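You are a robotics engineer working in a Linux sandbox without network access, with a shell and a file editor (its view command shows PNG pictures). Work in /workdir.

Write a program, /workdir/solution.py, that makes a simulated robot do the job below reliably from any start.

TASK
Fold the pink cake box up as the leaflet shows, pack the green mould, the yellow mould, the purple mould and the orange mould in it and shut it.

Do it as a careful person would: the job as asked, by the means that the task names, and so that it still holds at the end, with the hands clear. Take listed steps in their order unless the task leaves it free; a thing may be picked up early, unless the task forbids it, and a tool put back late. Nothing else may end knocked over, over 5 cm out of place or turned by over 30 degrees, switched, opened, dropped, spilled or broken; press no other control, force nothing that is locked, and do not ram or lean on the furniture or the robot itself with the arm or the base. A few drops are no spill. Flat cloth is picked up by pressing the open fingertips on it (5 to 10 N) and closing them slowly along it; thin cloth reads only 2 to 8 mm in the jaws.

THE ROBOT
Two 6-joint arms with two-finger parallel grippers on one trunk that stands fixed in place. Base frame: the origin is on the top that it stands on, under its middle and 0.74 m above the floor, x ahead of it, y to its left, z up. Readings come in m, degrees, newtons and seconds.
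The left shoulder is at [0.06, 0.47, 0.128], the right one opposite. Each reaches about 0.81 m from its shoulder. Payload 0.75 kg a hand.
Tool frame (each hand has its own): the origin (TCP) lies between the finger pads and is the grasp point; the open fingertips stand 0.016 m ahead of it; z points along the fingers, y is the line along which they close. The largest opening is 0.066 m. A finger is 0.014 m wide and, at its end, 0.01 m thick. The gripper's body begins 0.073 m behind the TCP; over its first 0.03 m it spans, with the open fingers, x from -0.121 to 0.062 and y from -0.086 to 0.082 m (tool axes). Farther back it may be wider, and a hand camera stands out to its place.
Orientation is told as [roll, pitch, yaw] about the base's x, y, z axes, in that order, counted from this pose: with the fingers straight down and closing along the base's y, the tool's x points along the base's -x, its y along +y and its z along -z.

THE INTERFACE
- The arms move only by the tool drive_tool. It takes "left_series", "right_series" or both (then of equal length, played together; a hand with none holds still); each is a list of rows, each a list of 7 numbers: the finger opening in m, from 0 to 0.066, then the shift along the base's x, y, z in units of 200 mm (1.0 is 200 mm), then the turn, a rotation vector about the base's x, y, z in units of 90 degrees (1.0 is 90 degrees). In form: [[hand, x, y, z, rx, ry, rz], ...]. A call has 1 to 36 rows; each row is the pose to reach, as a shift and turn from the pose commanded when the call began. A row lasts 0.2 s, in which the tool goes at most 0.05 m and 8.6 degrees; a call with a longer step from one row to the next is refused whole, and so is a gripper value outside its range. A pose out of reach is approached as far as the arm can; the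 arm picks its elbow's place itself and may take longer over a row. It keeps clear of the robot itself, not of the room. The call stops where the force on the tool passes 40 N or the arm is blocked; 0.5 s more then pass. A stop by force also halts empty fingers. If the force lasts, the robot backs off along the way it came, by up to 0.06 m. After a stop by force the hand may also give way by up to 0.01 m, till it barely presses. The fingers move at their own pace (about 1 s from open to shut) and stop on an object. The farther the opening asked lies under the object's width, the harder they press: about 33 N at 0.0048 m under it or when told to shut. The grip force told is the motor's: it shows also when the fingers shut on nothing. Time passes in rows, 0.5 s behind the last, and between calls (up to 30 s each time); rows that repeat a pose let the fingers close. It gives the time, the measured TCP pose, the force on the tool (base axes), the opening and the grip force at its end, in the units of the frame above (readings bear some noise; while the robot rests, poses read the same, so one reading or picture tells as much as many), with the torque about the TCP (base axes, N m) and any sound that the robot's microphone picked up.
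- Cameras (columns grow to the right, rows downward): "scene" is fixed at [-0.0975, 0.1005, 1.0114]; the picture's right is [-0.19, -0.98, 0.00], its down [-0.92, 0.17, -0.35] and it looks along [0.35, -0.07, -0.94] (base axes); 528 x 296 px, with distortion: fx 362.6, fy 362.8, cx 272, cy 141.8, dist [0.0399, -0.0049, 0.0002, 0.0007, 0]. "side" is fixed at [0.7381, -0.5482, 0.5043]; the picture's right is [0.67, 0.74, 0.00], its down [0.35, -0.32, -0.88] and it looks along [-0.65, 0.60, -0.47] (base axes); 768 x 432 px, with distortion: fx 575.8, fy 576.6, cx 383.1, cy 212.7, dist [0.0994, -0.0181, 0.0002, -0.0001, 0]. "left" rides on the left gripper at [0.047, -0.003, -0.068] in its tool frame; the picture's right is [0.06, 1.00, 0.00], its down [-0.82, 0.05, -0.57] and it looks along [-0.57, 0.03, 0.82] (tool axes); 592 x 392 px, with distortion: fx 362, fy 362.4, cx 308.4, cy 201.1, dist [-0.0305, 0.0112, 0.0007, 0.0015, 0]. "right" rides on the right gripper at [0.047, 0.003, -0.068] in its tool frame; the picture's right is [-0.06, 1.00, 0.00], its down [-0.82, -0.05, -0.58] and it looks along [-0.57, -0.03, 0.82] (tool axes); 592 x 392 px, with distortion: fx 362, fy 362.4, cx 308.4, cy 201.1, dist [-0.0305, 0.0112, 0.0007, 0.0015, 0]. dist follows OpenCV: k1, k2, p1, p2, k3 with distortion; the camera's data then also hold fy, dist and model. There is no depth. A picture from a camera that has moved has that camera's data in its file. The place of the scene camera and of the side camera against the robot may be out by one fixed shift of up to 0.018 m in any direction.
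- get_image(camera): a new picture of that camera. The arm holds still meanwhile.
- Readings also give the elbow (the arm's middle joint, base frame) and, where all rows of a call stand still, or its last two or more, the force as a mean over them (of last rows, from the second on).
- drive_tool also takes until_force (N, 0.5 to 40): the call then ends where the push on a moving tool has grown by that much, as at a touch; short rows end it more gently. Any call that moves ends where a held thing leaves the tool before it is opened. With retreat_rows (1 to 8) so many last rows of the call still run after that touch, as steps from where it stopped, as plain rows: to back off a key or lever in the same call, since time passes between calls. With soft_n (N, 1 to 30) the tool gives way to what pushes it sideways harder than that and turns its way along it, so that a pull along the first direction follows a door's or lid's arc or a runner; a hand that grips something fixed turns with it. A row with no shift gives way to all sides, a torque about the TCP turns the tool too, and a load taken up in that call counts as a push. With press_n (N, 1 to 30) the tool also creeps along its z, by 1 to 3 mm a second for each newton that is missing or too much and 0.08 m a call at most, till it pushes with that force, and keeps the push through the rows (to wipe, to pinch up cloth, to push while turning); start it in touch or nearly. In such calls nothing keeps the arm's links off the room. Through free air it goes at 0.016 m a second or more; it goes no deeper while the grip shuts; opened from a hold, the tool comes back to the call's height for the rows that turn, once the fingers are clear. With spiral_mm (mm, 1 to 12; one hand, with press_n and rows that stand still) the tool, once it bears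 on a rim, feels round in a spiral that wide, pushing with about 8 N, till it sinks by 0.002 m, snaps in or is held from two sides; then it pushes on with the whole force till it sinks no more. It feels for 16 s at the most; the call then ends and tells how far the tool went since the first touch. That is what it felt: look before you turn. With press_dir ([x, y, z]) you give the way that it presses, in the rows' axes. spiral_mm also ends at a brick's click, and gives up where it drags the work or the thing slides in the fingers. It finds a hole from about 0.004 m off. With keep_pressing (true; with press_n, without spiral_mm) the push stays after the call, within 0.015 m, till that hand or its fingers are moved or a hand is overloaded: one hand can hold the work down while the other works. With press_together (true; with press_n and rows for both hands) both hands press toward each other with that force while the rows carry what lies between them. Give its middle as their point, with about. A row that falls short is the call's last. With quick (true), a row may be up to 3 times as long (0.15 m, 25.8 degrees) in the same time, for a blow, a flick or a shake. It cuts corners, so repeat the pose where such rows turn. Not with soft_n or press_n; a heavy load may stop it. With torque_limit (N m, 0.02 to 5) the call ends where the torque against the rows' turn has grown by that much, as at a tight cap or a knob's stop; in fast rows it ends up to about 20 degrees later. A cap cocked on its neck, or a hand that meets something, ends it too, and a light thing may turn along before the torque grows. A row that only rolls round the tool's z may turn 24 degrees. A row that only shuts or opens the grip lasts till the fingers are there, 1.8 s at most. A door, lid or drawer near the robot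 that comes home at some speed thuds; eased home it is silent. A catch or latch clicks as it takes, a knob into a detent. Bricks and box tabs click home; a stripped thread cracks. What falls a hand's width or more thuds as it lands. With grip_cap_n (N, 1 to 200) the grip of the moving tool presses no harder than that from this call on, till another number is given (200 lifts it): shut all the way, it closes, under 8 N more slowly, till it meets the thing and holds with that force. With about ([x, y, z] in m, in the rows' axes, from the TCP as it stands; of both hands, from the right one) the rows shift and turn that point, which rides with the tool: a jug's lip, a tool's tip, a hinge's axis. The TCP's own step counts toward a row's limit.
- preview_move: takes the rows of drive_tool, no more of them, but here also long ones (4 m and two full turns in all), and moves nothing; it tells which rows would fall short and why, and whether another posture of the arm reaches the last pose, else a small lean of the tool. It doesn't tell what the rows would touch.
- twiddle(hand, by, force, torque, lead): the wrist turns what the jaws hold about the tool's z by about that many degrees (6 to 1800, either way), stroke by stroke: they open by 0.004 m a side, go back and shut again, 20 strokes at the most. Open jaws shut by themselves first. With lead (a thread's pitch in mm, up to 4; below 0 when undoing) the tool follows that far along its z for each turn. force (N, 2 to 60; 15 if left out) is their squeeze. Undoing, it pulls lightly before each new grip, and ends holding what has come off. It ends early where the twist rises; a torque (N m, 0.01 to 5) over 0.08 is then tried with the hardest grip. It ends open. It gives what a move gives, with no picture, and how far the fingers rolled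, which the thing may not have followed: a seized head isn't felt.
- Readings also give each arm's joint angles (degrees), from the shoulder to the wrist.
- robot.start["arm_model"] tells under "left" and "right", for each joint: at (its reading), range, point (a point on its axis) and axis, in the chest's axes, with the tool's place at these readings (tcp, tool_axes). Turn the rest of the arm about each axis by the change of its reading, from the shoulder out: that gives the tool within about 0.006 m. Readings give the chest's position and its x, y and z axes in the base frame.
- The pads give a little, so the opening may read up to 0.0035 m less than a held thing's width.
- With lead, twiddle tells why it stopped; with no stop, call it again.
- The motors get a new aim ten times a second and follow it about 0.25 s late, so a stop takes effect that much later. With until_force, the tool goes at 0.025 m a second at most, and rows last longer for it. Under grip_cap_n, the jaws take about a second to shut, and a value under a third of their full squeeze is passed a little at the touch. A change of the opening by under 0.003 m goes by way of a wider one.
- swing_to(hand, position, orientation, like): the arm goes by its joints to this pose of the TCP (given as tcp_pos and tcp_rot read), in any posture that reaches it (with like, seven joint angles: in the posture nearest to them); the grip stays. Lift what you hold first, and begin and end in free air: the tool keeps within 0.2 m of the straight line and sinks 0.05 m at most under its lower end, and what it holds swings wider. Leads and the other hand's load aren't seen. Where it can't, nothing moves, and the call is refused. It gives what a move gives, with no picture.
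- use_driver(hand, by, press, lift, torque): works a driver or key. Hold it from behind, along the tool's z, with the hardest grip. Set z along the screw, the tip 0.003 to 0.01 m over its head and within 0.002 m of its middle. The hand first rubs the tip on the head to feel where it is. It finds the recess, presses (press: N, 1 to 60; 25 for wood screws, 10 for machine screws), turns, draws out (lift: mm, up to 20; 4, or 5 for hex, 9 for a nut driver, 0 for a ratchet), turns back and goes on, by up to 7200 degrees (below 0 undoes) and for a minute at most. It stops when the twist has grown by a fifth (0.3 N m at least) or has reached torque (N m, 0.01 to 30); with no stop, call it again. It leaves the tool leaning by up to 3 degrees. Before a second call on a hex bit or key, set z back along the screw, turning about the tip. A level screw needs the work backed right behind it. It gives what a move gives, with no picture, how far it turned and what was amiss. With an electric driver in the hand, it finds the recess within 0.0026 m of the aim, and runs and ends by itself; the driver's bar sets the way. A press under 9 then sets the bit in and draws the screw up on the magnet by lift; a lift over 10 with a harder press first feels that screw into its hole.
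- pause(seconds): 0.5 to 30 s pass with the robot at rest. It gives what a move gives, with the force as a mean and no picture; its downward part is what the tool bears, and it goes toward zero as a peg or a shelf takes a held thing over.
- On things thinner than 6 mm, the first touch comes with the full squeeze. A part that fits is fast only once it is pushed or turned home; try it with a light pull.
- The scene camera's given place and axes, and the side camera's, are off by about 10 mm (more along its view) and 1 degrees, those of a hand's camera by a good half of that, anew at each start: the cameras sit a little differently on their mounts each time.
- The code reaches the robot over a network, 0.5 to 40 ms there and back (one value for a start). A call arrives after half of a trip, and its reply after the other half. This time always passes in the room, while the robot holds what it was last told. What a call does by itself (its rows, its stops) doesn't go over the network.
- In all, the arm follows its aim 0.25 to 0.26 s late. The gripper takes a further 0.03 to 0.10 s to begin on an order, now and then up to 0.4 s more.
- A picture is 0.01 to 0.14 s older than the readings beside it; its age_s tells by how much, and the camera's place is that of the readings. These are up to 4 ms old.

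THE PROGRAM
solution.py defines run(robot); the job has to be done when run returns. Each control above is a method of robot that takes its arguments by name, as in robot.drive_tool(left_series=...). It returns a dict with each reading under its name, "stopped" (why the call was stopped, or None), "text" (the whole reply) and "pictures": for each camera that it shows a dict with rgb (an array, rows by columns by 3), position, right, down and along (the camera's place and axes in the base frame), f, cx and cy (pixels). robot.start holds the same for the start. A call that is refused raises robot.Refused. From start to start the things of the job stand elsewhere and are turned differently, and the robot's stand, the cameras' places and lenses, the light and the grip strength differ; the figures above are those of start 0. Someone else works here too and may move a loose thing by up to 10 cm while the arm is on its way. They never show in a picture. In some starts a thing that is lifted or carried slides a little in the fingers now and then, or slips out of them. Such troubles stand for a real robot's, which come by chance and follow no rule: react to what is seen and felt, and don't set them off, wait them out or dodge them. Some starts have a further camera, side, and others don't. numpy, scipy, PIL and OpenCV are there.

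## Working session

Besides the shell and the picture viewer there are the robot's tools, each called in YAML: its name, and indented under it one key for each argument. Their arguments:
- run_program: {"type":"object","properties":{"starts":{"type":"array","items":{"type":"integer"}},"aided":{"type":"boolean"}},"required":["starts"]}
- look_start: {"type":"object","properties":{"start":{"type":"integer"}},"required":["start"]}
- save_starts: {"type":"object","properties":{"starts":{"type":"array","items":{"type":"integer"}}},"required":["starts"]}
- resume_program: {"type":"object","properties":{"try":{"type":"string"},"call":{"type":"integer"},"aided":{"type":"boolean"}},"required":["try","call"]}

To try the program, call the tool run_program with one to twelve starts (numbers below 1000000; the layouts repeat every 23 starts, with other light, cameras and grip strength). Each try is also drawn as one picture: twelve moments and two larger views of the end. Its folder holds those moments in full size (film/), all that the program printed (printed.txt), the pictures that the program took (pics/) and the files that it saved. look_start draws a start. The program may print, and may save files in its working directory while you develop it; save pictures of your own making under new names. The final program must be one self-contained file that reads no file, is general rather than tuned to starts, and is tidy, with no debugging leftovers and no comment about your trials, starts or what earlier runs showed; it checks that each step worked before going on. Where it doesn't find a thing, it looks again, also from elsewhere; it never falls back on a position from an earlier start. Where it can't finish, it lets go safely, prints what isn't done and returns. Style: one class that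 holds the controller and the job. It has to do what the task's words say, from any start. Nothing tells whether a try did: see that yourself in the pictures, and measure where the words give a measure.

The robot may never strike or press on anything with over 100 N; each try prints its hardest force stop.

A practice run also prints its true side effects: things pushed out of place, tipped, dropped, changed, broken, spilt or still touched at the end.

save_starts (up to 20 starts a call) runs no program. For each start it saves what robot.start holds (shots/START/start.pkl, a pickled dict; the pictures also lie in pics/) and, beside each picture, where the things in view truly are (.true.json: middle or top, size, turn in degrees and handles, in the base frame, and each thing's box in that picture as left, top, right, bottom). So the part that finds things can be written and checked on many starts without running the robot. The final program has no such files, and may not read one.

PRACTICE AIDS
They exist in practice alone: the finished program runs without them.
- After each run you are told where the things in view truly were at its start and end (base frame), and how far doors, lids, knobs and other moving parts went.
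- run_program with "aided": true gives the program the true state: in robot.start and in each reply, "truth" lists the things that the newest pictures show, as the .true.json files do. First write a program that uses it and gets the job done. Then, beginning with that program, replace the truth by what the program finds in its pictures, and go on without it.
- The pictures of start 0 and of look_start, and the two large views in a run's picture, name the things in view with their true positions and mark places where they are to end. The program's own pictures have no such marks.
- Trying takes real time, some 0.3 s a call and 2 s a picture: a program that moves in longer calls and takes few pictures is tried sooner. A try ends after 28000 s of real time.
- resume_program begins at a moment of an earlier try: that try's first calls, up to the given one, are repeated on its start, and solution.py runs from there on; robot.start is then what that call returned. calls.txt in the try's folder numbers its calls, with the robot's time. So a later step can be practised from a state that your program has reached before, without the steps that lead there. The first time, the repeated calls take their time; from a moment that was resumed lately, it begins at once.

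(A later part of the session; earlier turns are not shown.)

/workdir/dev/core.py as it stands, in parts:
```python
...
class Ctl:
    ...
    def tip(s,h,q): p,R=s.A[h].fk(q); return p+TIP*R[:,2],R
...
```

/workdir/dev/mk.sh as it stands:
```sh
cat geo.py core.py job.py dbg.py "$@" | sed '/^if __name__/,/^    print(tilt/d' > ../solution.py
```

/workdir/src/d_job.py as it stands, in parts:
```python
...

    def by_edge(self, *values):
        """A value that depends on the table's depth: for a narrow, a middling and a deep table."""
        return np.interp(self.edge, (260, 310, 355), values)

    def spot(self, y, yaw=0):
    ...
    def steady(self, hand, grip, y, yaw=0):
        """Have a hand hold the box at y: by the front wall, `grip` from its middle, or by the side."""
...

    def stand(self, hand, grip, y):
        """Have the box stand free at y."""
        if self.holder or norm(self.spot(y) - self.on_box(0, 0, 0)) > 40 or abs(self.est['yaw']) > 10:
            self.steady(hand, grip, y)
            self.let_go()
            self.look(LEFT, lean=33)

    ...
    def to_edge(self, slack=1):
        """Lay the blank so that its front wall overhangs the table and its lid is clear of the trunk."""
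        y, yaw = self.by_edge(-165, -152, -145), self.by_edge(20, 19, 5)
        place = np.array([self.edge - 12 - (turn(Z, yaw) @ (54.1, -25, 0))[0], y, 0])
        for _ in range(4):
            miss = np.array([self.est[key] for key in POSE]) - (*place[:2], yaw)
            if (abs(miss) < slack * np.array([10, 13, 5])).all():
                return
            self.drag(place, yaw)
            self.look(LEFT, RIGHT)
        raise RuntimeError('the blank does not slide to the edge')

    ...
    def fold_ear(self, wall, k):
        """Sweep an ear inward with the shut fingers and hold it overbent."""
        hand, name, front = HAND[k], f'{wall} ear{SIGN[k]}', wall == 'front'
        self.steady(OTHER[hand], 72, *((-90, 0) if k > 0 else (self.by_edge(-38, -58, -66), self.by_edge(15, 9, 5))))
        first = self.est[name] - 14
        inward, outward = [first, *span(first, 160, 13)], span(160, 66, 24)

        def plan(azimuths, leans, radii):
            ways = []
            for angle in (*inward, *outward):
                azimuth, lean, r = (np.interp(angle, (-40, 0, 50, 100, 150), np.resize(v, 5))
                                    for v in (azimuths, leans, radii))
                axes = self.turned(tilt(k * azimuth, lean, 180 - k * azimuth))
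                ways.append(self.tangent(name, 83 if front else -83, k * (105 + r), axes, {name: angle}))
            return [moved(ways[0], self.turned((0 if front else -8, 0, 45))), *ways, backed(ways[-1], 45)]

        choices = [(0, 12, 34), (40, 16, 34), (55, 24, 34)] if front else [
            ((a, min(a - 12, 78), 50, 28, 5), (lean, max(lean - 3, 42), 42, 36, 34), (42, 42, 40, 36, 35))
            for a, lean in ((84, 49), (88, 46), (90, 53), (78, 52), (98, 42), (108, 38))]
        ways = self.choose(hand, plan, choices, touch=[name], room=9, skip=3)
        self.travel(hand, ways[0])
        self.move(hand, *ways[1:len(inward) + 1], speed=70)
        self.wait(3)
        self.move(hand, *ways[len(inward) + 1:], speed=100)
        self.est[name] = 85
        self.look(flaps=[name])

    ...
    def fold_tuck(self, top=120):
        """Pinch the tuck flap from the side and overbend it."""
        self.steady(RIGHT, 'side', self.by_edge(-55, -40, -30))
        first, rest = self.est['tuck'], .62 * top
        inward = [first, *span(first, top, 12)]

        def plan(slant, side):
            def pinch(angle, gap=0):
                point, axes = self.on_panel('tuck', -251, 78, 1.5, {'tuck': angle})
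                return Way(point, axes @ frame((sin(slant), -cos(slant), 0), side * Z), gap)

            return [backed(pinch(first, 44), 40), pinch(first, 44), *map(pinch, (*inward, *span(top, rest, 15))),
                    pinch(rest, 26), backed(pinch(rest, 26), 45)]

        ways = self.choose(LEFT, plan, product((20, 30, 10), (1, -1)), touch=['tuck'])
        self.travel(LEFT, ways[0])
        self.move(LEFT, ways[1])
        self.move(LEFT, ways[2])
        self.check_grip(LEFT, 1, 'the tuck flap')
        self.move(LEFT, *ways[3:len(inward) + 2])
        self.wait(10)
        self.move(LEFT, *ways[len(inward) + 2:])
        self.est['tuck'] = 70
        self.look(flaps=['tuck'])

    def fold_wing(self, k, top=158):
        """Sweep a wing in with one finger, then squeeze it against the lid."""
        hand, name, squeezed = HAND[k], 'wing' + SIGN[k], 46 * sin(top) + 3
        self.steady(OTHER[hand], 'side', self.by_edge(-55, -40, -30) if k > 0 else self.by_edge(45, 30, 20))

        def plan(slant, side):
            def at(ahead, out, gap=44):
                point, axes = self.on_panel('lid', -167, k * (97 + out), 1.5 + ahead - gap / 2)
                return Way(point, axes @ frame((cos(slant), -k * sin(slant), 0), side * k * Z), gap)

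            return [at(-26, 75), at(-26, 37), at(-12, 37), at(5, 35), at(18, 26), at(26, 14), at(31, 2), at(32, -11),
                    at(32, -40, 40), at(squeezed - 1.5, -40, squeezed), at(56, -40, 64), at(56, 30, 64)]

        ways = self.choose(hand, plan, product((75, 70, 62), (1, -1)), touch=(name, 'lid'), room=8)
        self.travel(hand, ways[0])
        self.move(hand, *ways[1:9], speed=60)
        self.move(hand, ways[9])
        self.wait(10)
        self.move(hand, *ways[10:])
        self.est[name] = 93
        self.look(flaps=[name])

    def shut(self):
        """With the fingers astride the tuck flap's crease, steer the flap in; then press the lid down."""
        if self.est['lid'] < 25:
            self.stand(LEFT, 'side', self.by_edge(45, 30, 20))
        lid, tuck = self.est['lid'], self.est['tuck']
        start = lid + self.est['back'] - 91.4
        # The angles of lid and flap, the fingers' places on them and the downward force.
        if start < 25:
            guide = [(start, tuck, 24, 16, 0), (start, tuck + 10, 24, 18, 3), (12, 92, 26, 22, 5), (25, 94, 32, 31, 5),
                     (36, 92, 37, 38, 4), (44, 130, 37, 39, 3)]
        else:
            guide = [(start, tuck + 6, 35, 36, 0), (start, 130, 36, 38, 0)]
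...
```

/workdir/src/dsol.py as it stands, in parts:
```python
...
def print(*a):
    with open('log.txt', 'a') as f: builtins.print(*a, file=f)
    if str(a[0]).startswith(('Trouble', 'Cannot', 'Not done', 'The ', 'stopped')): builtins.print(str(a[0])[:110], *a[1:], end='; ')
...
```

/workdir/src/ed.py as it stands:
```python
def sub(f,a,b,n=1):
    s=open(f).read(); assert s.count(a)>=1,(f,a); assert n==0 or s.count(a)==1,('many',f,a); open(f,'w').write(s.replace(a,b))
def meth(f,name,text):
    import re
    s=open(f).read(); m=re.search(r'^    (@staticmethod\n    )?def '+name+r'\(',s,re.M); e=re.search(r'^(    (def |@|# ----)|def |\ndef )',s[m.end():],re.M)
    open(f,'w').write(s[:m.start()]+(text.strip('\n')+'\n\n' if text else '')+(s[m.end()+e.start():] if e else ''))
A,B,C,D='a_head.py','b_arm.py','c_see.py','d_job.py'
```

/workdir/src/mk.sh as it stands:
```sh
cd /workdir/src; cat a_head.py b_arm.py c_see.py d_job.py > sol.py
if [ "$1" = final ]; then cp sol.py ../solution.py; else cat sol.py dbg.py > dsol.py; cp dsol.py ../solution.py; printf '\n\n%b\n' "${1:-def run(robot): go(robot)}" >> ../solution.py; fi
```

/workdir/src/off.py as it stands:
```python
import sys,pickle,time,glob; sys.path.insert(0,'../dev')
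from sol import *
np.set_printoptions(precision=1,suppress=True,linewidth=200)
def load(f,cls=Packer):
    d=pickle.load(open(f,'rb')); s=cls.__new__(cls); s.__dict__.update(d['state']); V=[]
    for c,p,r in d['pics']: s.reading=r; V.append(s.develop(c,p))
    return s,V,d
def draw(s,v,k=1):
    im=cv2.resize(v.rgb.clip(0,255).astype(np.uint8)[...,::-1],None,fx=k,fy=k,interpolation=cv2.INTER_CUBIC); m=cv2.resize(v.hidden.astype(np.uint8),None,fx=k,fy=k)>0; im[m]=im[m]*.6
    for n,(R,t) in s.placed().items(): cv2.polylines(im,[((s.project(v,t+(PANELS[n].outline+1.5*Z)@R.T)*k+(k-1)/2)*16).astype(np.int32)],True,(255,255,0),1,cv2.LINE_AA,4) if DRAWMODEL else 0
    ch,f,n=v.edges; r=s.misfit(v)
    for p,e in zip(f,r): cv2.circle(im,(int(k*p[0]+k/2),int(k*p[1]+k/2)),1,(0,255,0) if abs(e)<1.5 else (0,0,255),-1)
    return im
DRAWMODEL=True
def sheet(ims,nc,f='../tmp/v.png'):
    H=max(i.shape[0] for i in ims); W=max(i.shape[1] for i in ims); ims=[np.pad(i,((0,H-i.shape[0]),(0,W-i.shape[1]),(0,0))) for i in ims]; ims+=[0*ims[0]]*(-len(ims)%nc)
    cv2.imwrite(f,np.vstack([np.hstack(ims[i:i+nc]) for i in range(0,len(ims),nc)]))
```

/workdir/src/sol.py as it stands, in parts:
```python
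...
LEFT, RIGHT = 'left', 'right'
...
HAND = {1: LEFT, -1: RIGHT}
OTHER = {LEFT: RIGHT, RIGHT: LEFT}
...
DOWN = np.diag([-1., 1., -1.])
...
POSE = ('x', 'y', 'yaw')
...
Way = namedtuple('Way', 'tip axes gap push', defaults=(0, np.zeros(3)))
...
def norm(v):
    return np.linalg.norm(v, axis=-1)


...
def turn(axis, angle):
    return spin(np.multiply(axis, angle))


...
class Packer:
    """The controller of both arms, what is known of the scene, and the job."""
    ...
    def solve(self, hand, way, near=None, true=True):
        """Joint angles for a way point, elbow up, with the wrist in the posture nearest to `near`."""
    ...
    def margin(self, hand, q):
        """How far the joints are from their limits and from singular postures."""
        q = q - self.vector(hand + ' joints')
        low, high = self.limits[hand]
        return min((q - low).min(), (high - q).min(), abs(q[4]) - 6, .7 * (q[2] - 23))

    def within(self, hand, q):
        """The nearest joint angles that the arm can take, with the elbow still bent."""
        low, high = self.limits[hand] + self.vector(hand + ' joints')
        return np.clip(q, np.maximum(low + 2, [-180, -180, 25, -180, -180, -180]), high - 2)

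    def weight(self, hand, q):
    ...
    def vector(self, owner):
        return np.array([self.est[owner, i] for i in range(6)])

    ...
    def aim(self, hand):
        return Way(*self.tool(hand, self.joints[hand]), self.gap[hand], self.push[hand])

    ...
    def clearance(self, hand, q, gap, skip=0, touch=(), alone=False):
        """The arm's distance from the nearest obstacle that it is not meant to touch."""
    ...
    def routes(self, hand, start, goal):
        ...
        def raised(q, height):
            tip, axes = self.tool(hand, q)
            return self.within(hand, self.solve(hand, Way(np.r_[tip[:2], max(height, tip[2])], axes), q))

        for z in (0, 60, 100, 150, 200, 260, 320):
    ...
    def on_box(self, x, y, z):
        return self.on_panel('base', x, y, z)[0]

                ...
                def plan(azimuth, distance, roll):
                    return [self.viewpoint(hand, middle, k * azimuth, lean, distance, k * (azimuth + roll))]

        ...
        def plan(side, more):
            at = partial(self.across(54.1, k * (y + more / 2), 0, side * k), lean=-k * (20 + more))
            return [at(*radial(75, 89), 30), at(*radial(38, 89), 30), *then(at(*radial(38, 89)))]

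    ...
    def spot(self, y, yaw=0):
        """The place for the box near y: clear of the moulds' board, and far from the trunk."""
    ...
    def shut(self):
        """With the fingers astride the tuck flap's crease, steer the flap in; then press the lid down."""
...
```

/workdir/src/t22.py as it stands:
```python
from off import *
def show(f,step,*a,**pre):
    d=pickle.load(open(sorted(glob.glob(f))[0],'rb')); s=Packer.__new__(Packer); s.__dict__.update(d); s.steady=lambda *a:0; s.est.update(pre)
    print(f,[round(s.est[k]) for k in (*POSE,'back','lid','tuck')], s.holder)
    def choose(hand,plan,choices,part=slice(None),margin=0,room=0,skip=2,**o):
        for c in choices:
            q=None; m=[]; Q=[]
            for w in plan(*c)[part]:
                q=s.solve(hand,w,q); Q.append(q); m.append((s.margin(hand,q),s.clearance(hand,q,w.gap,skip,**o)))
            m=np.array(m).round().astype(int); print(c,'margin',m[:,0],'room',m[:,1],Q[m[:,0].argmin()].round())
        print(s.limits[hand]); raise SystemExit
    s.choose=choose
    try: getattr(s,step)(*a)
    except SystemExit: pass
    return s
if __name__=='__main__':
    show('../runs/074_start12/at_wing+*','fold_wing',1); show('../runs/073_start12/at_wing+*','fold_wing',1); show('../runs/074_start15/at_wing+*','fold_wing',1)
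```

```bash
cd /workdir/src; export OMP_NUM_THREADS=1; cat > t23.py <<'EOF'
from off import *
def show(f,step,a,y,yaw,**pre):
    d=pickle.load(open(sorted(glob.glob(f))[0],'rb')); s=Packer.__new__(Packer); s.__dict__.update(d); s.steady=lambda *a:0; s.est.update(pre)
    way,start=s.aim(s.holder),s.on_box(0,0,0); place=s.spot(y,yaw); t=turn(Z,yaw-s.est['yaw'])
    w=Way(place+t@(way.tip-start),t@way.axes); s.joints[s.holder]=q=s.solve(s.holder,w,s.joints[s.holder])
    s.est.update(zip(POSE,(*place[:2],yaw)))
    out=f'{step}{a} {place[:2].round()} {yaw}: holder margin {s.margin(s.holder,q):.0f}'
    def choose(hand,plan,choices,part=slice(None),margin=12,room=12,skip=2,**o):
        R=[]
        for c in choices:
            q=None; m=[]
            for w in plan(*c)[part]:
                q=s.solve(hand,w,q); m.append((s.margin(hand,q),s.clearance(hand,q,w.gap,skip,**o)))
            m=np.array(m).min(0); R.append((round(min(m[0]/margin,m[1]/room),2),tuple(m.round().astype(int).tolist()),str(c)[:14]))
        print(out,sorted(R)[::-1][:3]); raise SystemExit
    s.choose=choose
    try: getattr(s,step)(*a)
    except SystemExit: pass
if __name__=='__main__':
  for r in ('073_start12','073_start6'):
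    for y,yaw in ((-90,0),(-110,0),(-130,0),(-110,-8),(-90,-15)):
        show(f'../runs/{r}/at_front_ear+*','fold_ear',('back',1),y,yaw,**{'back ear+':-30,'back':79})
    for y,yaw in ((-55,0),(-80,0),(-100,0),(-55,-10),(-80,-10)):
        show(f'../runs/{r}/at_wing+*','fold_wing',(1,),y,yaw)
        show(f'../runs/{r}/at_wing+*','fold_tuck',(),y,yaw,tuck=0)
EOF
timeout 500 python3 t23.py
```

```text
fold_ear('back', 1) [200. -90.] 0: holder margin 35 [(np.float64(0.51), (6, 6), '((90, 78, 50, '), (np.float64(0.23), (3, 3), '((84, 72, 50, '), (np.float64(0.0), (10, 0), '((78, 66, 50, ')]
fold_ear('back', 1) [ 200. -110.] 0: holder margin 35 [(np.float64(0.4), (5, 6), '((90, 78, 50, '), (np.float64(0.16), (2, 3), '((84, 72, 50, '), (np.float64(0.0), (9, 0), '((78, 66, 50, ')]
fold_ear('back', 1) [ 200. -130.] 0: holder margin 35 [(np.float64(0.28), (3, 6), '((90, 78, 50, '), (np.float64(0.11), (1, 3), '((84, 72, 50, '), (np.float64(0.0), (8, 0), '((78, 66, 50, ')]
fold_ear('back', 1) [ 192. -110.] -8: holder margin 31 [(np.float64(0.64), (11, 6), '((90, 78, 50, '), (np.float64(0.34), (12, 3), '((84, 72, 50, '), (np.float64(0.09), (5, 1), '((88, 76, 50, ')]
fold_ear('back', 1) [184. -90.] -15: holder margin 21 [(np.float64(0.64), (20, 6), '((90, 78, 50, '), (np.float64(0.34), (21, 3), '((84, 72, 50, '), (np.float64(0.09), (12, 1), '((88, 76, 50, ')]
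fold_wing(1,) [200. -55.] 0: holder margin 50 [(np.float64(0.72), (10, 6), '(70, -1)'), (np.float64(0.7), (8, 9), '(75, -1)'), (np.float64(0.06), (13, 0), '(62, -1)')]
fold_tuck() [200. -55.] 0: holder margin 50 [(np.float64(0.87), (12, 10), '(20, 1)'), (np.float64(0.87), (12, 10), '(20, -1)'), (np.float64(0.49), (6, 18), '(30, -1)')]
fold_wing(1,) [200. -80.] 0: holder margin 51 [(np.float64(0.69), (8, 6), '(70, -1)'), (np.float64(0.6), (7, 9), '(75, -1)'), (np.float64(0.06), (12, 0), '(62, -1)')]
fold_tuck() [200. -80.] 0: holder margin 51 [(np.float64(0.87), (11, 10), '(20, 1)'), (np.float64(0.87), (11, 10), '(20, -1)'), (np.float64(0.41), (5, 18), '(30, -1)')]
fold_wing(1,) [ 200. -100.] 0: holder margin 51 [(np.float64(0.62), (7, 6), '(70, -1)'), (np.float64(0.54), (6, 9), '(75, -1)'), (np.float64(0.06), (10, 0), '(62, -1)')]
fold_tuck() [ 200. -100.] 0: holder margin 51 [(np.float64(0.81), (10, 10), '(20, 1)'), (np.float64(0.81), (10, 10), '(20, -1)'), (np.float64(0.36), (4, 15), '(30, -1)')]
fold_wing(1,) [189. -55.] -10: holder margin 56 [(np.float64(1.08), (16, 9), '(75, -1)'), (np.float64(0.99), (12, 10), '(75, 1)'), (np.float64(0.72), (18, 6), '(70, 1)')]
fold_tuck() [189. -55.] -10: holder margin 56 [(np.float64(1.51), (21, 18), '(30, -1)'), (np.float64(1.02), (21, 12), '(30, 1)'), (np.float64(0.87), (26, 10), '(20, 1)')]
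fold_wing(1,) [189. -80.] -10: holder margin 56 [(np.float64(1.08), (21, 9), '(75, -1)'), (np.float64(0.96), (12, 10), '(75, 1)'), (np.float64(0.72), (22, 6), '(70, -1)')]
fold_tuck() [189. -80.] -10: holder margin 56 [(np.float64(1.51), (20, 18), '(30, -1)'), (np.float64(1.02), (20, 12), '(30, 1)'), (np.float64(0.87), (24, 10), '(20, 1)')]
fold_ear('back', 1) [241. -90.] 0: holder margin 29 [(np.float64(0.42), (8, 4), '((84, 72, 50, '), (np.float64(0.1), (9, 1), '((90, 78, 50, '), (np.float64(0.0), (15, 0), '((78, 66, 50, ')]
fold_ear('back', 1) [ 241. -110.] 0: holder margin 30 [(np.float64(0.59), (7, 5), '((90, 78, 50, '), (np.float64(0.42), (7, 4), '((84, 72, 50, '), (np.float64(0.0), (14, 0), '((78, 66, 50, ')]
fold_ear('back', 1) [ 241. -130.] 0: holder margin 32 [(np.float64(0.51), (6, 5), '((90, 78, 50, '), (np.float64(0.42), (6, 4), '((84, 72, 50, '), (np.float64(0.0), (13, 0), '((78, 66, 50, ')]
fold_ear('back', 1) [ 233. -110.] -8: holder margin 24 [(np.float64(0.59), (16, 5), '((90, 78, 50, '), (np.float64(0.42), (16, 4), '((84, 72, 50, '), (np.float64(0.0), (16, 0), '((78, 66, 50, ')]
fold_ear('back', 1) [226. -90.] -15: holder margin 17 [(np.float64(0.42), (19, 4), '((84, 72, 50, '), (np.float64(0.0), (19, 0), '((90, 78, 50, '), (np.float64(0.0), (19, 0), '((78, 66, 50, ')]
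fold_wing(1,) [241. -55.] 0: holder margin 48 [(np.float64(1.03), (19, 8), '(75, -1)'), (np.float64(0.73), (21, 6), '(70, -1)'), (np.float64(0.69), (8, 6), '(70, 1)')]
fold_tuck() [241. -55.] 0: holder margin 48 [(np.float64(1.05), (13, 20), '(30, -1)'), (np.float64(1.05), (13, 13), '(30, 1)'), (np.float64(1.0), (18, 12), '(20, 1)')]
fold_wing(1,) [241. -80.] 0: holder margin 50 [(np.float64(1.03), (21, 8), '(75, -1)'), (np.float64(0.73), (24, 6), '(70, -1)'), (np.float64(0.6), (7, 6), '(70, 1)')]
fold_tuck() [241. -80.] 0: holder margin 50 [(np.float64(1.0), (16, 12), '(20, 1)'), (np.float64(1.0), (16, 12), '(20, -1)'), (np.float64(0.93), (11, 20), '(30, -1)')]
fold_wing(1,) [ 241. -100.] 0: holder margin 51 [(np.float64(1.05), (20, 8), '(75, -1)'), (np.float64(0.73), (23, 6), '(70, -1)'), (np.float64(0.55), (7, 6), '(70, 1)')]
fold_tuck() [ 241. -100.] 0: holder margin 51 [(np.float64(1.0), (15, 12), '(20, 1)'), (np.float64(1.0), (15, 12), '(20, -1)'), (np.float64(0.86), (10, 11), '(30, 1)')]
fold_wing(1,) [231. -55.] -10: holder margin 54 [(np.float64(1.23), (16, 10), '(75, 1)'), (np.float64(1.03), (23, 8), '(75, -1)'), (np.float64(0.73), (25, 6), '(70, -1)')]
fold_tuck() [231. -55.] -10: holder margin 54 [(np.float64(1.64), (27, 20), '(30, -1)'), (np.float64(1.06), (27, 13), '(30, 1)'), (np.float64(1.0), (32, 12), '(20, 1)')]
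fold_wing(1,) [231. -80.] -10: holder margin 56 [(np.float64(1.23), (16, 10), '(75, 1)'), (np.float64(1.03), (27, 8), '(75, -1)'), (np.float64(0.73), (28, 6), '(70, -1)')]
fold_tuck() [231. -80.] -10: holder margin 56 [(np.float64(1.64), (25, 20), '(30, -1)'), (np.float64(1.06), (26, 13), '(30, 1)'), (np.float64(1.0), (30, 12), '(20, 1)')]
```

```bash
cd /workdir/runs; grep -h tight 074_start*/log.txt 073_start{6,8,12}/log.txt | awk '{k=$2" "$3; for(i=1;i<=NF;i++){if($i=="margin"){split($(i+1),a,"@");m=a[1]} if($i=="room"){split($(i+1),b,"@");r=b[1]}} M[k]=M[k]" "m"/"r} END{for(k in M) print k, M[k]}'; grep -n -B3 -A12 STOP 074_start20/log.txt | cut -c1-220; grep -h -E 'STOP|out of reach|!!' 07[34]_start*/log.txt | cut -c1-200
```

```text
fold_wing right  8/6
roll_side right  38/5 36/4 33/5 36/4 36/3 38/6 39/6 38/4 36/4 36/4 38/4 36/4 36/4 36/5 40/4 33/5
fingertip left  12/15
grab_side right  38/12 31/12
grab_side left  25/8 22/9 23/9 25/7 26/9 24/9 24/9 22/9 25/9 26/9 25/9 28/9 27/9 35/9
locate left  -8/24 -8/23 -8/21 -8/25 -8/24 16/35 -7/5 -7/12
fold_wing left  10/10 17/8 17/7 17/6 5/6
shut left  37/-12
grab_front right  41/2 42/6 41/3 39/6 41/6 38/2 42/6 42/6 40/6 42/6 41/6 41/6 41/6 35/3 41/5 41/3
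grab_front left  22/12 20/12 22/12 11/12 37/9 20/11 28/12 21/12 19/12 27/12 34/11 27/12 23/12 12/12 36/10 36/12 11/12 38/10
raise_side left  31/3 28/11 35/8 30/-0 31/2
roll_side left  29/4 28/3 34/3 28/4 28/4 28/4 28/3 28/4 29/4 30/5 28/3 28/3 30/4 30/4 34/3
fold_back right  28/10 28/9 32/7 30/5
pack left  36/10 33/12 34/10 31/0 31/2 31/0 33/0 33/0 11/1 33/11 6/1 23/1
fold_tuck left  18/9 6/14 17/10 20/11 11/15 11/16 12/16 11/15 12/16 20/10 13/11 17/11 4/10
fold_ear left  11/5 30/8 16/6 5/6 14/4 9/5 14/6 15/1 8/1 16/5 29/8 15/5 29/7 12/5 14/6 8/4 13/5 5/6
fold_ear right  23/3 23/5 22/2 24/4 24/3 22/6 24/3 24/4 24/5 24/2 24/5 24/4 24/5 23/4 49/8 22/1
29-  look11 0.83 t443 (265 -96 1) err[ 2.2 -0.9 -0.5] fe+=89
30-  trace 90[88]
31-side_flap+_raised #150
32:    STOP #155 stopped in row 17 (left hand): the force on the tool passed its limit at 40 N (the reading [array([ 5., -6.,  6.]), array([-1., -4.,  3.])]
33-Trouble with getting the side flap+ raised: stopped in row 17 (left hand): the force on the tool passed its limit at 40 N (the readings are from after the stop); the commanded pose is now the measured one
34-  look12 0.78 t488 (268 -82 1) err[ 2.5  0.2 -0.2] o+=6[4]
35-side_flap+_raised #172
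36-    tight grab_front right (1, 0) margin 40@1 room 6@1
37-  look13 0.84 t499 (266 -83 1) err[ 2.6 -0.8 -0.2]
38-    tight raise_side left (8, 12) margin 35@9 room 8@9
39-  look14 0.77 t522 (265 -83 1) err[ 2.4 -1.2 -0.1] o+=42 top+=26[24]
40-side_flap-_raised #189
41-  look15 0.92 t548 (266 5 -0) err[ 2.6 -0.1 -0.1] back=77
42-  look16 0.91 t568 (270 5 0) err[2.6 0.7 0.2] o-=45 top-=29[31] i-=6[3]
43-side_wall-_locked #211
44-  look17 0.90 t582 (269 5 0) err[2.4 0.6 0.2] back=88
--
82-  trace 90[90]
83-lid_shut #397
84-  look34 0.91 t1079 (269 24 -0) err[ 2.8 -2.  -0.1] be+=84[89] be-=84[89]
85:    STOP #419 stopped in row 3 (left hand): the held thing left the tool; the commanded pose is now the  [array([ 5., -4.,  2.]), array([-1.,  1., -0.])]
86-  SHUT 0/70 x266t0 e-2,0 | 1/81 x266t0 e-2,-1 | 11/103 x266t0 e-2,-2 | 21/102 x267t0 e-5,-0 | 30/105 x269t0 e-4,1 | 39/125 x274t0 e2,2 | 54/121 x272t0 e1,2 | 62/122 x272t0 e1,3 | 69/117 x273t0 e3,4 | 73/112 x273t0 e3,
87-  look35 0.84 t1123 (271 28 1) err[ 2.2  0.7 -0.6] back=93 lid=91 tuck=85 be-=84[90]
88-The box is packed and shut.
    STOP #420 stopped in row 3 (left hand): the force on the tool passed its limit at 42 N (the readings [array([-2.,  4.,  5.]), array([-1.,  0., -0.])]
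    STOP #394 stopped in row 2 (right hand): the held thing left the tool; the commanded pose is now the [array([-4.,  4.,  0.]), array([-1., -0., -1.])]
    !! travel room left -12 shut
    !! travel room left -1 park
    !! travel room left -16 pack
    !! margin left 2 move
    STOP #315 stopped in row 5 (left hand): the force on the tool passed its limit at 43 N (the readings [array([  8., -10.,   5.]), array([-6., -5., -5.])]
    !! travel room left -22 attempt
    !! margin left 2 move
    !! margin left 2 move
    STOP #320 stopped in row 1 (left hand): the force on the tool passed its limit at 40 N (the readings [array([ 6., -9.,  5.]), array([-4., -3., -3.])]
    !! margin left 2 move
    !! margin left 2 move
    !! margin right 1 move
    !! margin right 1 move
    !! margin right 1 move
    !! travel room left -3 park
    !! travel room left -16 pack
    !! margin left 2 move
    !! margin left 2 move
    !! margin left 2 move
    !! travel room left -5 view_from
    !! margin left 2 move
    !! margin left 2 move
    STOP #392 stopped in row 8 (left hand): the force on the tool passed its limit at 40 N (the readings [array([  7., -10.,   4.]), array([-3., -1., -2.])]
    !! travel room left -4 attempt
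    !! margin left 2 move
    !! margin left 2 move
    !! margin left 2 move
    !! travel room left -5 park
    !! margin left 2 move
    !! margin left 2 move
    !! margin left 2 move
    STOP #380 stopped in row 2 (right hand): the held thing left the tool; the commanded pose is now the [array([-4.,  5.,  0.]), array([-0., -1., -0.])]
    STOP #193 stopped in row 2 (right hand): the held thing left the tool; the commanded pose is now the [array([ 1., -1.,  1.]), array([1., 2., 1.])]
    STOP #394 stopped in row 1 (left hand): the held thing left the tool; the commanded pose is now the  [array([  9., -11.,   2.]), array([2., 0., 1.])]
    NOTE #137 left hand out of reach, approached as far as the arm can: row 17 (row 17: joint 4 at its end (1 is at the shoulder); short by 0.01 m and 4.0 degrees)
    STOP #399 stopped in row 1 (left hand): the held thing left the tool; the commanded pose is now the  [array([ 8., -9.,  4.]), array([3., 0., 1.])]
    STOP #388 stopped in row 3 (left hand): the held thing left the tool; the commanded pose is now the  [array([  8., -11.,   3.]), array([5., 3., 2.])]
    STOP #396 stopped in row 1 (left hand): the held thing left the tool; the commanded pose is now the  [array([-7., 11.,  1.]), array([4., 1., 1.])]
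    !! travel room left -1 park
    !! travel room left -4 park
    STOP #397 stopped in row 3 (left hand): the held thing left the tool; the commanded pose is now the  [array([  7., -10.,   4.]), array([4., 2., 1.])]
    STOP #403 stopped in row 1 (left hand): the held thing left the tool; the commanded pose is now the  [array([ 3., -5.,  4.]), array([3., 2., 2.])]
    STOP #155 stopped in row 17 (left hand): the force on the tool passed its limit at 40 N (the reading [array([ 5., -6.,  6.]), array([-1., -4.,  3.])]
    STOP #419 stopped in row 3 (left hand): the held thing left the tool; the commanded pose is now the  [array([ 5., -4.,  2.]), array([-1.,  1., -0.])]
    STOP #372 stopped in row 2 (right hand): the held thing left the tool; the commanded pose is now the [array([-2.,  2., -0.]), array([ 0., -1.,  3.])]
    STOP #401 stopped in row 3 (left hand): the held thing left the tool; the commanded pose is now the  [array([0., 2., 1.]), array([-0.,  1.,  0.])]
    STOP #405 stopped in row 1 (left hand): the held thing left the tool; the commanded pose is now the  [array([-2.,  3.,  0.]), array([3., 1., 0.])]
    !! travel room left -4 park
    !! travel room left -1 park
    STOP #399 stopped in row 3 (left hand): the held thing left the tool; the commanded pose is now the  [array([ 4., -4.,  2.]), array([ 1.,  1., -0.])]
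```

```bash
cd /workdir/src; export OMP_NUM_THREADS=1; cat > e7.py <<'EOF'
from ed import *
sub(D,"""        self.steady(OTHER[hand], 72, *((-90, 0) if k > 0 else (self.by_edge(-38, -58, -66), self.by_edge(15, 9, 5))))
""","""        spots = {1: ((-90, -10), (-90, -8), (-90, 0)), -1: ((-38, 15), (-58, 9), (-66, 5))}
        self.steady(OTHER[hand], 72, *self.by_edge(*spots[k]))
""")
sub(D,"""        \"\"\"A value that depends on the table's depth: for a narrow, a middling and a deep table.\"\"\"
        return np.interp(self.edge, (260, 310, 355), values)
""","""        \"\"\"The box's y and yaw for this table, from those for a narrow, a middling and a deep one.\"\"\"
        return [np.interp(self.edge, (260, 310, 355), values) for values in zip(*spots)]

    def offer_lid(self, k):
        \"\"\"Hold the box by one side so that the other hand can reach the lid from its side.\"\"\"
        spots = {1: ((-55, -10), (-40, -8), (-30, 0)), -1: ((45, 8), (30, 0), (20, 0))}
        self.steady(HAND[-k], 'side', *self.by_edge(*spots[k]))
""")
sub(D,"def by_edge(self, *values):","def by_edge(self, *spots):")
sub(D,"y, yaw = self.by_edge(-165, -152, -145), self.by_edge(20, 19, 5)","y, yaw = self.by_edge((-165, 20), (-152, 19), (-145, 5))")
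sub(D,"        self.steady(RIGHT, 'side', self.by_edge(-55, -40, -30))\n","        self.offer_lid(1)\n")
sub(D,"        self.steady(OTHER[hand], 'side', self.by_edge(-55, -40, -30) if k > 0 else self.by_edge(45, 30, 20))\n","        self.offer_lid(k)\n")
sub(D,"self.stand(LEFT, 'side', self.by_edge(45, 30, 20))","self.stand(LEFT, 'side', *self.by_edge((45, 0), (30, 0), (20, 0)))")
sub(D,"""    def stand(self, hand, grip, y):
        \"\"\"Have the box stand free at y.\"\"\"
        if self.holder or norm(self.spot(y) - self.on_box(0, 0, 0)) > 40 or abs(self.est['yaw']) > 10:
            self.steady(hand, grip, y)
""","""    def stand(self, hand, grip, y, yaw=0):
        \"\"\"Have the box stand free at y.\"\"\"
        if self.holder or norm(self.spot(y) - self.on_box(0, 0, 0)) > 40 or abs(self.est['yaw'] - yaw) > 10:
            self.steady(hand, grip, y, yaw)
""")
sub(B,"""    def within(self, hand, q):
        \"\"\"The nearest joint angles that the arm can take, with the elbow still bent.\"\"\"
        low, high = self.limits[hand] + self.vector(hand + ' joints')
        return np.clip(q, np.maximum(low + 2, [-180, -180, 25, -180, -180, -180]), high - 2)
""","""    def within(self, hand, q, spare=2):
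        \"\"\"The nearest joint angles that the arm can take, with the elbow still bent.\"\"\"
        low, high = self.limits[hand] + self.vector(hand + ' joints')
        return np.clip(q, np.maximum(low + spare, [-180, -180, 25, -180, -180, -180]), high - spare)
""")
sub(B,"""            return self.within(hand, self.solve(hand, Way(np.r_[tip[:2], max(height, tip[2])], axes), q))
""","""            above = Way(np.r_[tip[:2], height], axes)
            return self.within(hand, self.solve(hand, above, q), 8) if height > tip[2] else q
""")
EOF
python3 e7.py; grep -n by_edge d_job.py; sh mk.sh; cat > t24.py <<'EOF'
from t23 import *
for r in ('073_start12','073_start6'):
    for y,yaw in ((45,0),(45,8),(30,0),(30,8)):
        show(f'../runs/{r}/at_wing-*','fold_wing',(-1,),y,yaw)
for y,yaw in ((-90,0),(-90,-4),(-90,-8)):
    show(f'../runs/074_start15/at_front_ear+*','fold_ear',('back',1),y,yaw,**{'back ear+':-30,'back':79})
EOF
timeout 300 python3 t24.py
```

```text
166:    def by_edge(self, *spots):
173:        self.steady(HAND[-k], 'side', *self.by_edge(*spots[k]))
241:        y, yaw = self.by_edge((-165, 20), (-152, 19), (-145, 5))
359:        self.steady(OTHER[hand], 72, *self.by_edge(*spots[k]))
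598:            self.stand(LEFT, 'side', *self.by_edge((45, 0), (30, 0), (20, 0)))
fold_wing(-1,) [200.  45.] 0: holder margin 40 [(np.float64(0.69), (10, 6), '(70, -1)'), (np.float64(0.48), (6, 6), '(70, 1)'), (np.float64(0.23), (3, 10), '(75, 1)')]
fold_wing(-1,) [192.  45.] 8: holder margin 37 [(np.float64(1.22), (15, 10), '(75, 1)'), (np.float64(0.71), (17, 6), '(70, 1)'), (np.float64(0.71), (17, 6), '(70, -1)')]
fold_wing(-1,) [200.  30.] 0: holder margin 42 [(np.float64(0.79), (9, 9), '(75, -1)'), (np.float64(0.71), (12, 6), '(70, -1)'), (np.float64(0.55), (7, 6), '(70, 1)')]
fold_wing(-1,) [192.  30.] 8: holder margin 39 [(np.float64(1.1), (13, 10), '(75, 1)'), (np.float64(1.1), (13, 10), '(75, -1)'), (np.float64(0.71), (15, 6), '(70, 1)')]
fold_wing(-1,) [241.  45.] 0: holder margin 34 [(np.float64(0.88), (11, 10), '(75, 1)'), (np.float64(0.72), (20, 6), '(70, -1)'), (np.float64(0.72), (16, 6), '(70, 1)')]
fold_wing(-1,) [233.  45.] 8: holder margin 31 [(np.float64(1.22), (20, 10), '(75, 1)'), (np.float64(0.72), (23, 6), '(70, 1)'), (np.float64(0.72), (23, 6), '(70, -1)')]
fold_wing(-1,) [241.  30.] 0: holder margin 37 [(np.float64(1.22), (15, 10), '(75, -1)'), (np.float64(0.94), (11, 10), '(75, 1)'), (np.float64(0.72), (17, 6), '(70, 1)')]
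fold_wing(-1,) [233.  30.] 8: holder margin 34 [(np.float64(1.22), (19, 10), '(75, 1)'), (np.float64(1.22), (19, 10), '(75, -1)'), (np.float64(0.72), (21, 6), '(70, 1)')]
fold_ear('back', 1) [270. -90.] 0: holder margin 39 [(np.float64(0.59), (9, 5), '((90, 78, 50, '), (np.float64(0.44), (10, 4), '((84, 72, 50, '), (np.float64(0.0), (16, 0), '((78, 66, 50, ')]
fold_ear('back', 1) [270. -90.] -4: holder margin 37 [(np.float64(0.59), (14, 5), '((90, 78, 50, '), (np.float64(0.44), (15, 4), '((84, 72, 50, '), (np.float64(0.0), (20, 0), '((78, 66, 50, ')]
fold_ear('back', 1) [270. -90.] -8: holder margin 35 [(np.float64(0.59), (16, 5), '((90, 78, 50, '), (np.float64(0.44), (16, 4), '((84, 72, 50, '), (np.float64(0.0), (16, 0), '((78, 66, 50, ')]
```

```bash
cd /workdir/src; export OMP_NUM_THREADS=1; python3 - <<'EOF'
from ed import *
sub(D,"(-90, -8), (-90, 0))","(-90, -8), (-90, -4))")
EOF
cat > t25.py <<'EOF'
from t22 import *
for r in ('074_start15','073_start12','074_start9'):
    show(f'../runs/{r}/at_lid_shut*','shut') if 0 else None
    d=pickle.load(open(sorted(glob.glob(f'../runs/{r}/at_lid_shut*'))[0],'rb')); s=Packer.__new__(Packer); s.__dict__.update(d); s.stand=lambda *a:0; s.joints[RIGHT]=s.solve(RIGHT,Way(np.array([330,-400,200.]),DOWN))
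    def choose(hand,plan,choices,**o):
        for c in choices:
            q=None; m=[]
            for w in plan(*c):
                q=s.solve(hand,w,q); m.append((s.margin(hand,q),s.clearance(hand,q,w.gap,2,**o),w.gap))
            m=np.array(m).round().astype(int); print(c,'margin',m[:,0],'room',m[:,1],'gap',m[:,2])
        raise SystemExit
    s.choose=choose
    try: s.shut()
    except SystemExit: pass
EOF
sh mk.sh "def run(robot): globals().update(VERBOSE=True, TRACESHUT=True); go(robot)"; timeout 200 python3 t25.py
```

```text
(30, 1) margin [47 50 49 45 42 39 31 26 24 29 34 37 37] room [16 24 33 42 39 38 40 37 25 29 33 30 30] gap [35 35 35 36 45 54 35 35 36 39 40 66 66]
(30, -1) margin [  4   8   5 -14 -24 -31 -43 -46 -47 -46 -43 -39 -39] room [16 24 33 42 39 38 40 37 25 29 33 30 30] gap [35 35 35 36 45 54 35 35 36 39 40 66 66]
(50, 1) margin [48 54 53 48 45 43 35 30 28 33 38 40 41] room [31 35 34 23 20 19 22 21 25 22 15 14 14] gap [35 35 35 36 45 54 35 35 36 39 40 66 66]
(50, -1) margin [  5   9   6 -13 -24 -32 -44 -48 -49 -48 -44 -40 -40] room [31 35 34 23 20 19 22 21 25 22 15 14 14] gap [35 35 35 36 45 54 35 35 36 39 40 66 66]
(30, 1) margin [39 44 46 53 52 51 45 39 38 45 48 50 50] room [ 7 16 23 42 40 39 40 37 25 29 33 34 30] gap [35 35 35 36 45 54 35 35 36 39 40 66 66]
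(30, -1) margin [ 14  18  16  -3 -14 -22 -38 -45 -47 -43 -38 -32 -32] room [33 33 34 42 40 39 40 37 25 29 33 34 30] gap [35 35 35 36 45 54 35 35 36 39 40 66 66]
(50, 1) margin [39 45 47 54 55 54 47 40 39 47 51 53 54] room [ 7 16 23 24 20 19 22 23 25 24 16 14 14] gap [35 35 35 36 45 54 35 35 36 39 40 66 66]
(50, -1) margin [ 16  19  17  -3 -14 -23 -40 -47 -49 -45 -39 -33 -33] room [42 34 33 24 20 19 22 23 25 24 16 14 14] gap [35 35 35 36 45 54 35 35 36 39 40 66 66]
(30, 1) margin [42 47 48 45 42 39 31 26 24 29 34 37 37] room [ 8 16 25 42 40 39 39 37 25 29 33 33 30] gap [35 35 35 36 45 54 35 35 36 39 40 66 66]
(30, -1) margin [  8  12   9 -11 -21 -28 -40 -43 -44 -43 -40 -36 -36] room [ 8 16 25 42 40 39 39 37 25 29 33 33 30] gap [35 35 35 36 45 54 35 35 36 39 40 66 66]
(50, 1) margin [43 48 49 48 46 43 35 28 26 33 38 41 41] room [24 29 33 24 20 19 21 24 25 25 17 14 14] gap [35 35 35 36 45 54 35 35 36 39 40 66 66]
(50, -1) margin [  9  13  10 -11 -22 -29 -42 -45 -47 -45 -42 -38 -38] room [24 29 33 24 20 19 21 24 25 25 17 14 14] gap [35 35 35 36 45 54 35 35 36 39 40 66 66]
```

run_program:
  starts: [12,9,6,8,35,32,0,2,3,5,1,14]
  aided: true

```text
start 12: the program ran to its end; ended at 1064 s after 418 calls; force stops 0; side effects: none; picture: runs/075_start12/film.png
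truly, at the start (base frame, m): pink cake box middle [0.156, -0.022, 0.002], turned 106.0 degrees; mould middle [0.108, 0.334, 0.021], turned 173.0 degrees; pink cake box inside top [0.152, -0.023, 0.003], turned 106.0 degrees; mould middle [0.024, 0.344, 0.021], turned -180.0 degrees; mould middle [0.098, 0.251, 0.021], turned -173.0 degrees; mould middle [0.014, 0.261, 0.021], turned -166.0 degrees; small white board middle [0.061, 0.298, 0.006], turned 173.0 degrees; pink cake box right front ear middle [0.199, 0.123, 0.002], turned to -0.0 degrees (shut 90.0, open 0.0); pink cake box right inner wall middle [0.102, 0.169, 0.002], turned to -0.0 degrees (shut 90.0, open 0.0); pink cake box left inner wall middle [0.209, -0.214, 0.002], turned to -0.0 degrees (shut 90.0, open 0.0); pink cake box right wall top middle [0.111, 0.14, 0.002], turned to -0.0 degrees (shut 90.0, open 0.0); pink cake box right outer wall middle [0.119, 0.109, 0.002], turned to 0.0 degrees (shut 90.0, open 0.0)
truly, at the end (base frame, m): pink cake box middle [0.201, 0.044, 0.002], turned 89.0 degrees; mould middle [0.183, -0.02, 0.013], turned -137.0 degrees; pink cake box inside top [0.197, 0.044, 0.003], turned 89.0 degrees; mould middle [0.183, 0.024, 0.013], turned -86.0 degrees; mould middle [0.187, 0.069, 0.013], turned -167.0 degrees; mould middle [0.188, 0.115, 0.013], turned -106.0 degrees; pink cake box right wall top middle [0.203, 0.149, 0.058], turned to 85.8 degrees (shut 90.0, open 0.0); pink cake box right front ear middle [0.234, 0.149, 0.029], turned to 89.5 degrees (shut 90.0, open 0.0); pink cake box right outer wall middle [0.203, 0.153, 0.03], turned to 89.5 degrees (shut 90.0, open 0.0); pink cake box right inner wall middle [0.203, 0.146, 0.031], turned to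 93.5 degrees (shut 90.0, open 0.0); pink cake box right lid wing middle [0.203, 0.141, 0.036], turned to 91.8 degrees (shut 90.0, open 0.0); pink cake box right back ear middle [0.173, 0.15, 0.028], turned to 89.5 degrees (shut 90.0, open 0.0); small white board middle [0.06, 0.297, 0.005], turned 173.0 degrees; pink cake box left wall top middle [0.2, -0.061, 0.058], turned to 86.5 degrees (shut 90.0, open 0.0); pink cake box left front ear middle [0.231, -0.061, 0.029], turned to 89.5 degrees (shut 90.0, open 0.0); pink cake box left outer wall middle [0.2, -0.064, 0.03], turned to 89.5 degrees (shut 90.0, open 0.0)
truly, parts that move: pink cake box right front ear turns from 90 (shut) to 0 (open) degrees: -0 at the start, -25.7 to 156.8 on the way, 89.5 at the end; pink cake box right inner wall turns from 90 (shut) to 0 (open) degrees: -0 at the start, -0 to 111.3 on the way, 93.5 at the end; pink cake box left inner wall turns from 90 (shut) to 0 (open) degrees: -0 at the start, -0 to 110.9 on the way, 92.7 at the end; pink cake box right wall top turns from 90 (shut) to 0 (open) degrees: -0 at the start, -0 to 98.2 on the way, 85.8 at the end; pink cake box right outer wall turns from 90 (shut) to 0 (open) degrees: 0 at the start, 0 to 90.6 on the way, 89.5 at the end; pink cake box left wall top turns from 90 (shut) to 0 (open) degrees: -0 at the start, -0 to 99 on the way, 86.5 at the end; pink cake box left outer wall turns from 90 (shut) to 0 (open) degrees: -0 at the start, -0 to 90.6 on the way, 89.5 at the end; pink cake box left front ear turns from 90 (shut) to 0 (open) degrees: 0 at the start, -25.7 to 158.4 on the way, 89.5 at the end
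The box is packed and shut.;

start 9: the program ran to its end; ended at 1069 s after 433 calls; force stops 0; side effects: none; picture: runs/075_start9/film.png
truly, at the start (base frame, m): pink cake box middle [0.29, 0.056, 0.002], turned 105.0 degrees; mould middle [0.124, 0.333, 0.021], turned -166.0 degrees; pink cake box inside top [0.287, 0.055, 0.003], turned 105.0 degrees; mould middle [0.042, 0.313, 0.021], turned -159.0 degrees; mould middle [0.143, 0.251, 0.021], turned -152.0 degrees; mould middle [0.062, 0.231, 0.021], turned -145.0 degrees; pink cake box right inner wall middle [0.239, 0.248, 0.002], turned to 0.0 degrees (shut 90.0, open 0.0); pink cake box right front ear middle [0.335, 0.201, 0.002], turned to -0.0 degrees (shut 90.0, open 0.0); pink cake box right wall top middle [0.247, 0.218, 0.002], turned to -0.0 degrees (shut 90.0, open 0.0); pink cake box left inner wall middle [0.342, -0.136, 0.002], turned to -0.0 degrees (shut 90.0, open 0.0); pink cake box right outer wall middle [0.255, 0.188, 0.002], turned to -0.0 degrees (shut 90.0, open 0.0); pink cake box left wall top middle [0.334, -0.106, 0.002], turned to -0.0 degrees (shut 90.0, open 0.0); small white board middle [0.093, 0.282, 0.005], turned -166.0 degrees; pink cake box left outer wall middle [0.326, -0.076, 0.002], turned to -0.0 degrees (shut 90.0, open 0.0); pink cake box right back ear middle [0.179, 0.159, 0.002], turned to 0.0 degrees (shut 90.0, open 0.0)
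truly, at the end (base frame, m): pink cake box middle [0.259, 0.022, 0.002], turned 92.0 degrees; mould middle [0.24, -0.043, 0.013], turned -108.0 degrees; pink cake box inside top [0.255, 0.022, 0.003], turned 92.0 degrees; mould middle [0.241, 0.001, 0.013], turned -99.0 degrees; mould middle [0.244, 0.046, 0.013], turned -149.0 degrees; mould middle [0.244, 0.092, 0.013], turned -141.0 degrees; pink cake box right wall top middle [0.256, 0.127, 0.058], turned to 85.4 degrees (shut 90.0, open 0.0); pink cake box right front ear middle [0.287, 0.128, 0.029], turned to 89.5 degrees (shut 90.0, open 0.0); pink cake box right outer wall middle [0.256, 0.131, 0.03], turned to 89.5 degrees (shut 90.0, open 0.0); small white board middle [0.092, 0.282, 0.005], turned -167.0 degrees; pink cake box right inner wall middle [0.256, 0.124, 0.031], turned to 94.5 degrees (shut 90.0, open 0.0); pink cake box right lid wing middle [0.256, 0.118, 0.035], turned to 92.0 degrees (shut 90.0, open 0.0); pink cake box right back ear middle [0.226, 0.126, 0.028], turned to 89.5 degrees (shut 90.0, open 0.0); pink cake box left wall top middle [0.262, -0.083, 0.058], turned to 85.9 degrees (shut 90.0, open 0.0); pink cake box left front ear middle [0.293, -0.082, 0.029], turned to 89.5 degrees (shut 90.0, open 0.0); pink cake box left outer wall middle [0.262, -0.086, 0.03], turned to 89.5 degrees (shut 90.0, open 0.0)
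truly, parts that move: pink cake box right inner wall turns from 90 (shut) to 0 (open) degrees: 0 at the start, 0 to 112.3 on the way, 94.5 at the end; pink cake box right front ear turns from 90 (shut) to 0 (open) degrees: -0 at the start, -27.2 to 156.8 on the way, 89.5 at the end; pink cake box right wall top turns from 90 (shut) to 0 (open) degrees: -0 at the start, -0 to 98.7 on the way, 85.4 at the end; pink cake box left inner wall turns from 90 (shut) to 0 (open) degrees: -0 at the start, -0 to 111.1 on the way, 93.4 at the end; pink cake box right outer wall turns from 90 (shut) to 0 (open) degrees: -0 at the start, -0 to 90.6 on the way, 89.5 at the end; pink cake box left wall top turns from 90 (shut) to 0 (open) degrees: -0 at the start, -0 to 97.9 on the way, 85.9 at the end; pink cake box left outer wall turns from 90 (shut) to 0 (open) degrees: -0 at the start, -0 to 90.7 on the way, 89.5 at the end; pink cake box right back ear turns from 90 (shut) to 0 (open) degrees: 0 at the start, -56.9 to 143.9 on the way, 89.5 at the end
Trouble with getting the orange mould packed: the orange mould is no longer where it was; The box is packed and shut.;

start 6: the program ran to its end; ended at 1031 s after 416 calls; force stops 0; side effects: none; picture: runs/075_start6/film.png
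truly, at the start (base frame, m): pink cake box middle [0.188, -0.077, 0.002], turned 118.0 degrees; mould middle [0.248, 0.32, 0.02], turned -177.0 degrees; pink cake box inside top [0.184, -0.079, 0.003], turned 118.0 degrees; mould middle [0.164, 0.315, 0.02], turned -170.0 degrees; mould middle [0.253, 0.236, 0.02], turned -163.0 degrees; mould middle [0.169, 0.231, 0.02], turned -156.0 degrees; small white board middle [0.209, 0.276, 0.005], turned -177.0 degrees; pink cake box left inner wall middle [0.28, -0.252, 0.002], turned to 0.0 degrees (shut 90.0, open 0.0); pink cake box left wall top middle [0.266, -0.225, 0.002], turned to 0.0 degrees (shut 90.0, open 0.0); pink cake box left outer wall middle [0.251, -0.198, 0.002], turned to -0.0 degrees (shut 90.0, open 0.0); pink cake box right front ear middle [0.199, 0.075, 0.002], turned to -0.0 degrees (shut 90.0, open 0.0); pink cake box left front ear middle [0.319, -0.153, 0.002], turned to -0.0 degrees (shut 90.0, open 0.0); pink cake box left back ear middle [0.176, -0.228, 0.002], turned to 0.0 degrees (shut 90.0, open 0.0); pink cake box right inner wall middle [0.095, 0.099, 0.002], turned to 0.0 degrees (shut 90.0, open 0.0); pink cake box right wall top middle [0.109, 0.072, 0.002], turned to 0.0 degrees (shut 90.0, open 0.0); pink cake box left lid wing middle [0.098, -0.257, 0.002], turned to 0.0 degrees (shut 90.0, open 0.0)
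truly, at the end (base frame, m): pink cake box middle [0.253, 0.033, 0.002], turned 92.0 degrees; mould middle [0.242, -0.036, 0.013], turned -180.0 degrees; pink cake box inside top [0.249, 0.033, 0.003], turned 92.0 degrees; mould middle [0.239, 0.01, 0.013], turned -163.0 degrees; mould middle [0.239, 0.056, 0.013], turned -161.0 degrees; mould middle [0.234, 0.102, 0.013], turned 178.0 degrees; small white board middle [0.208, 0.276, 0.005], turned -177.0 degrees; pink cake box right wall top middle [0.25, 0.138, 0.058], turned to 86.9 degrees (shut 90.0, open 0.0); pink cake box right front ear middle [0.281, 0.139, 0.029], turned to 89.5 degrees (shut 90.0, open 0.0); pink cake box right outer wall middle [0.25, 0.141, 0.03], turned to 89.5 degrees (shut 90.0, open 0.0); pink cake box right lid wing middle [0.251, 0.129, 0.038], turned to 92.1 degrees (shut 90.0, open 0.0); pink cake box right inner wall middle [0.25, 0.134, 0.03], turned to 92.4 degrees (shut 90.0, open 0.0); pink cake box right back ear middle [0.221, 0.137, 0.028], turned to 89.5 degrees (shut 90.0, open 0.0); pink cake box left wall top middle [0.256, -0.072, 0.058], turned to 84.4 degrees (shut 90.0, open 0.0); pink cake box left front ear middle [0.287, -0.071, 0.029], turned to 89.5 degrees (shut 90.0, open 0.0); pink cake box left outer wall middle [0.256, -0.076, 0.03], turned to 89.5 degrees (shut 90.0, open 0.0)
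truly, parts that move: pink cake box left inner wall turns from 90 (shut) to 0 (open) degrees: 0 at the start, 0 to 110.6 on the way, 94.8 at the end; pink cake box left wall top turns from 90 (shut) to 0 (open) degrees: 0 at the start, 0 to 98.7 on the way, 84.4 at the end; pink cake box left outer wall turns from 90 (shut) to 0 (open) degrees: -0 at the start, -0 to 90.6 on the way, 89.5 at the end; pink cake box right front ear turns from 90 (shut) to 0 (open) degrees: -0 at the start, -24.1 to 157.4 on the way, 89.5 at the end; pink cake box left front ear turns from 90 (shut) to 0 (open) degrees: -0 at the start, -24.1 to 154.9 on the way, 89.5 at the end; pink cake box left back ear turns from 90 (shut) to 0 (open) degrees: 0 at the start, -38.8 to 143.3 on the way, 89.5 at the end; pink cake box right inner wall turns from 90 (shut) to 0 (open) degrees: 0 at the start, 0 to 110.6 on the way, 92.4 at the end; pink cake box right wall top turns from 90 (shut) to 0 (open) degrees: 0 at the start, 0 to 98.7 on the way, 86.9 at the end
The box is packed and shut.;

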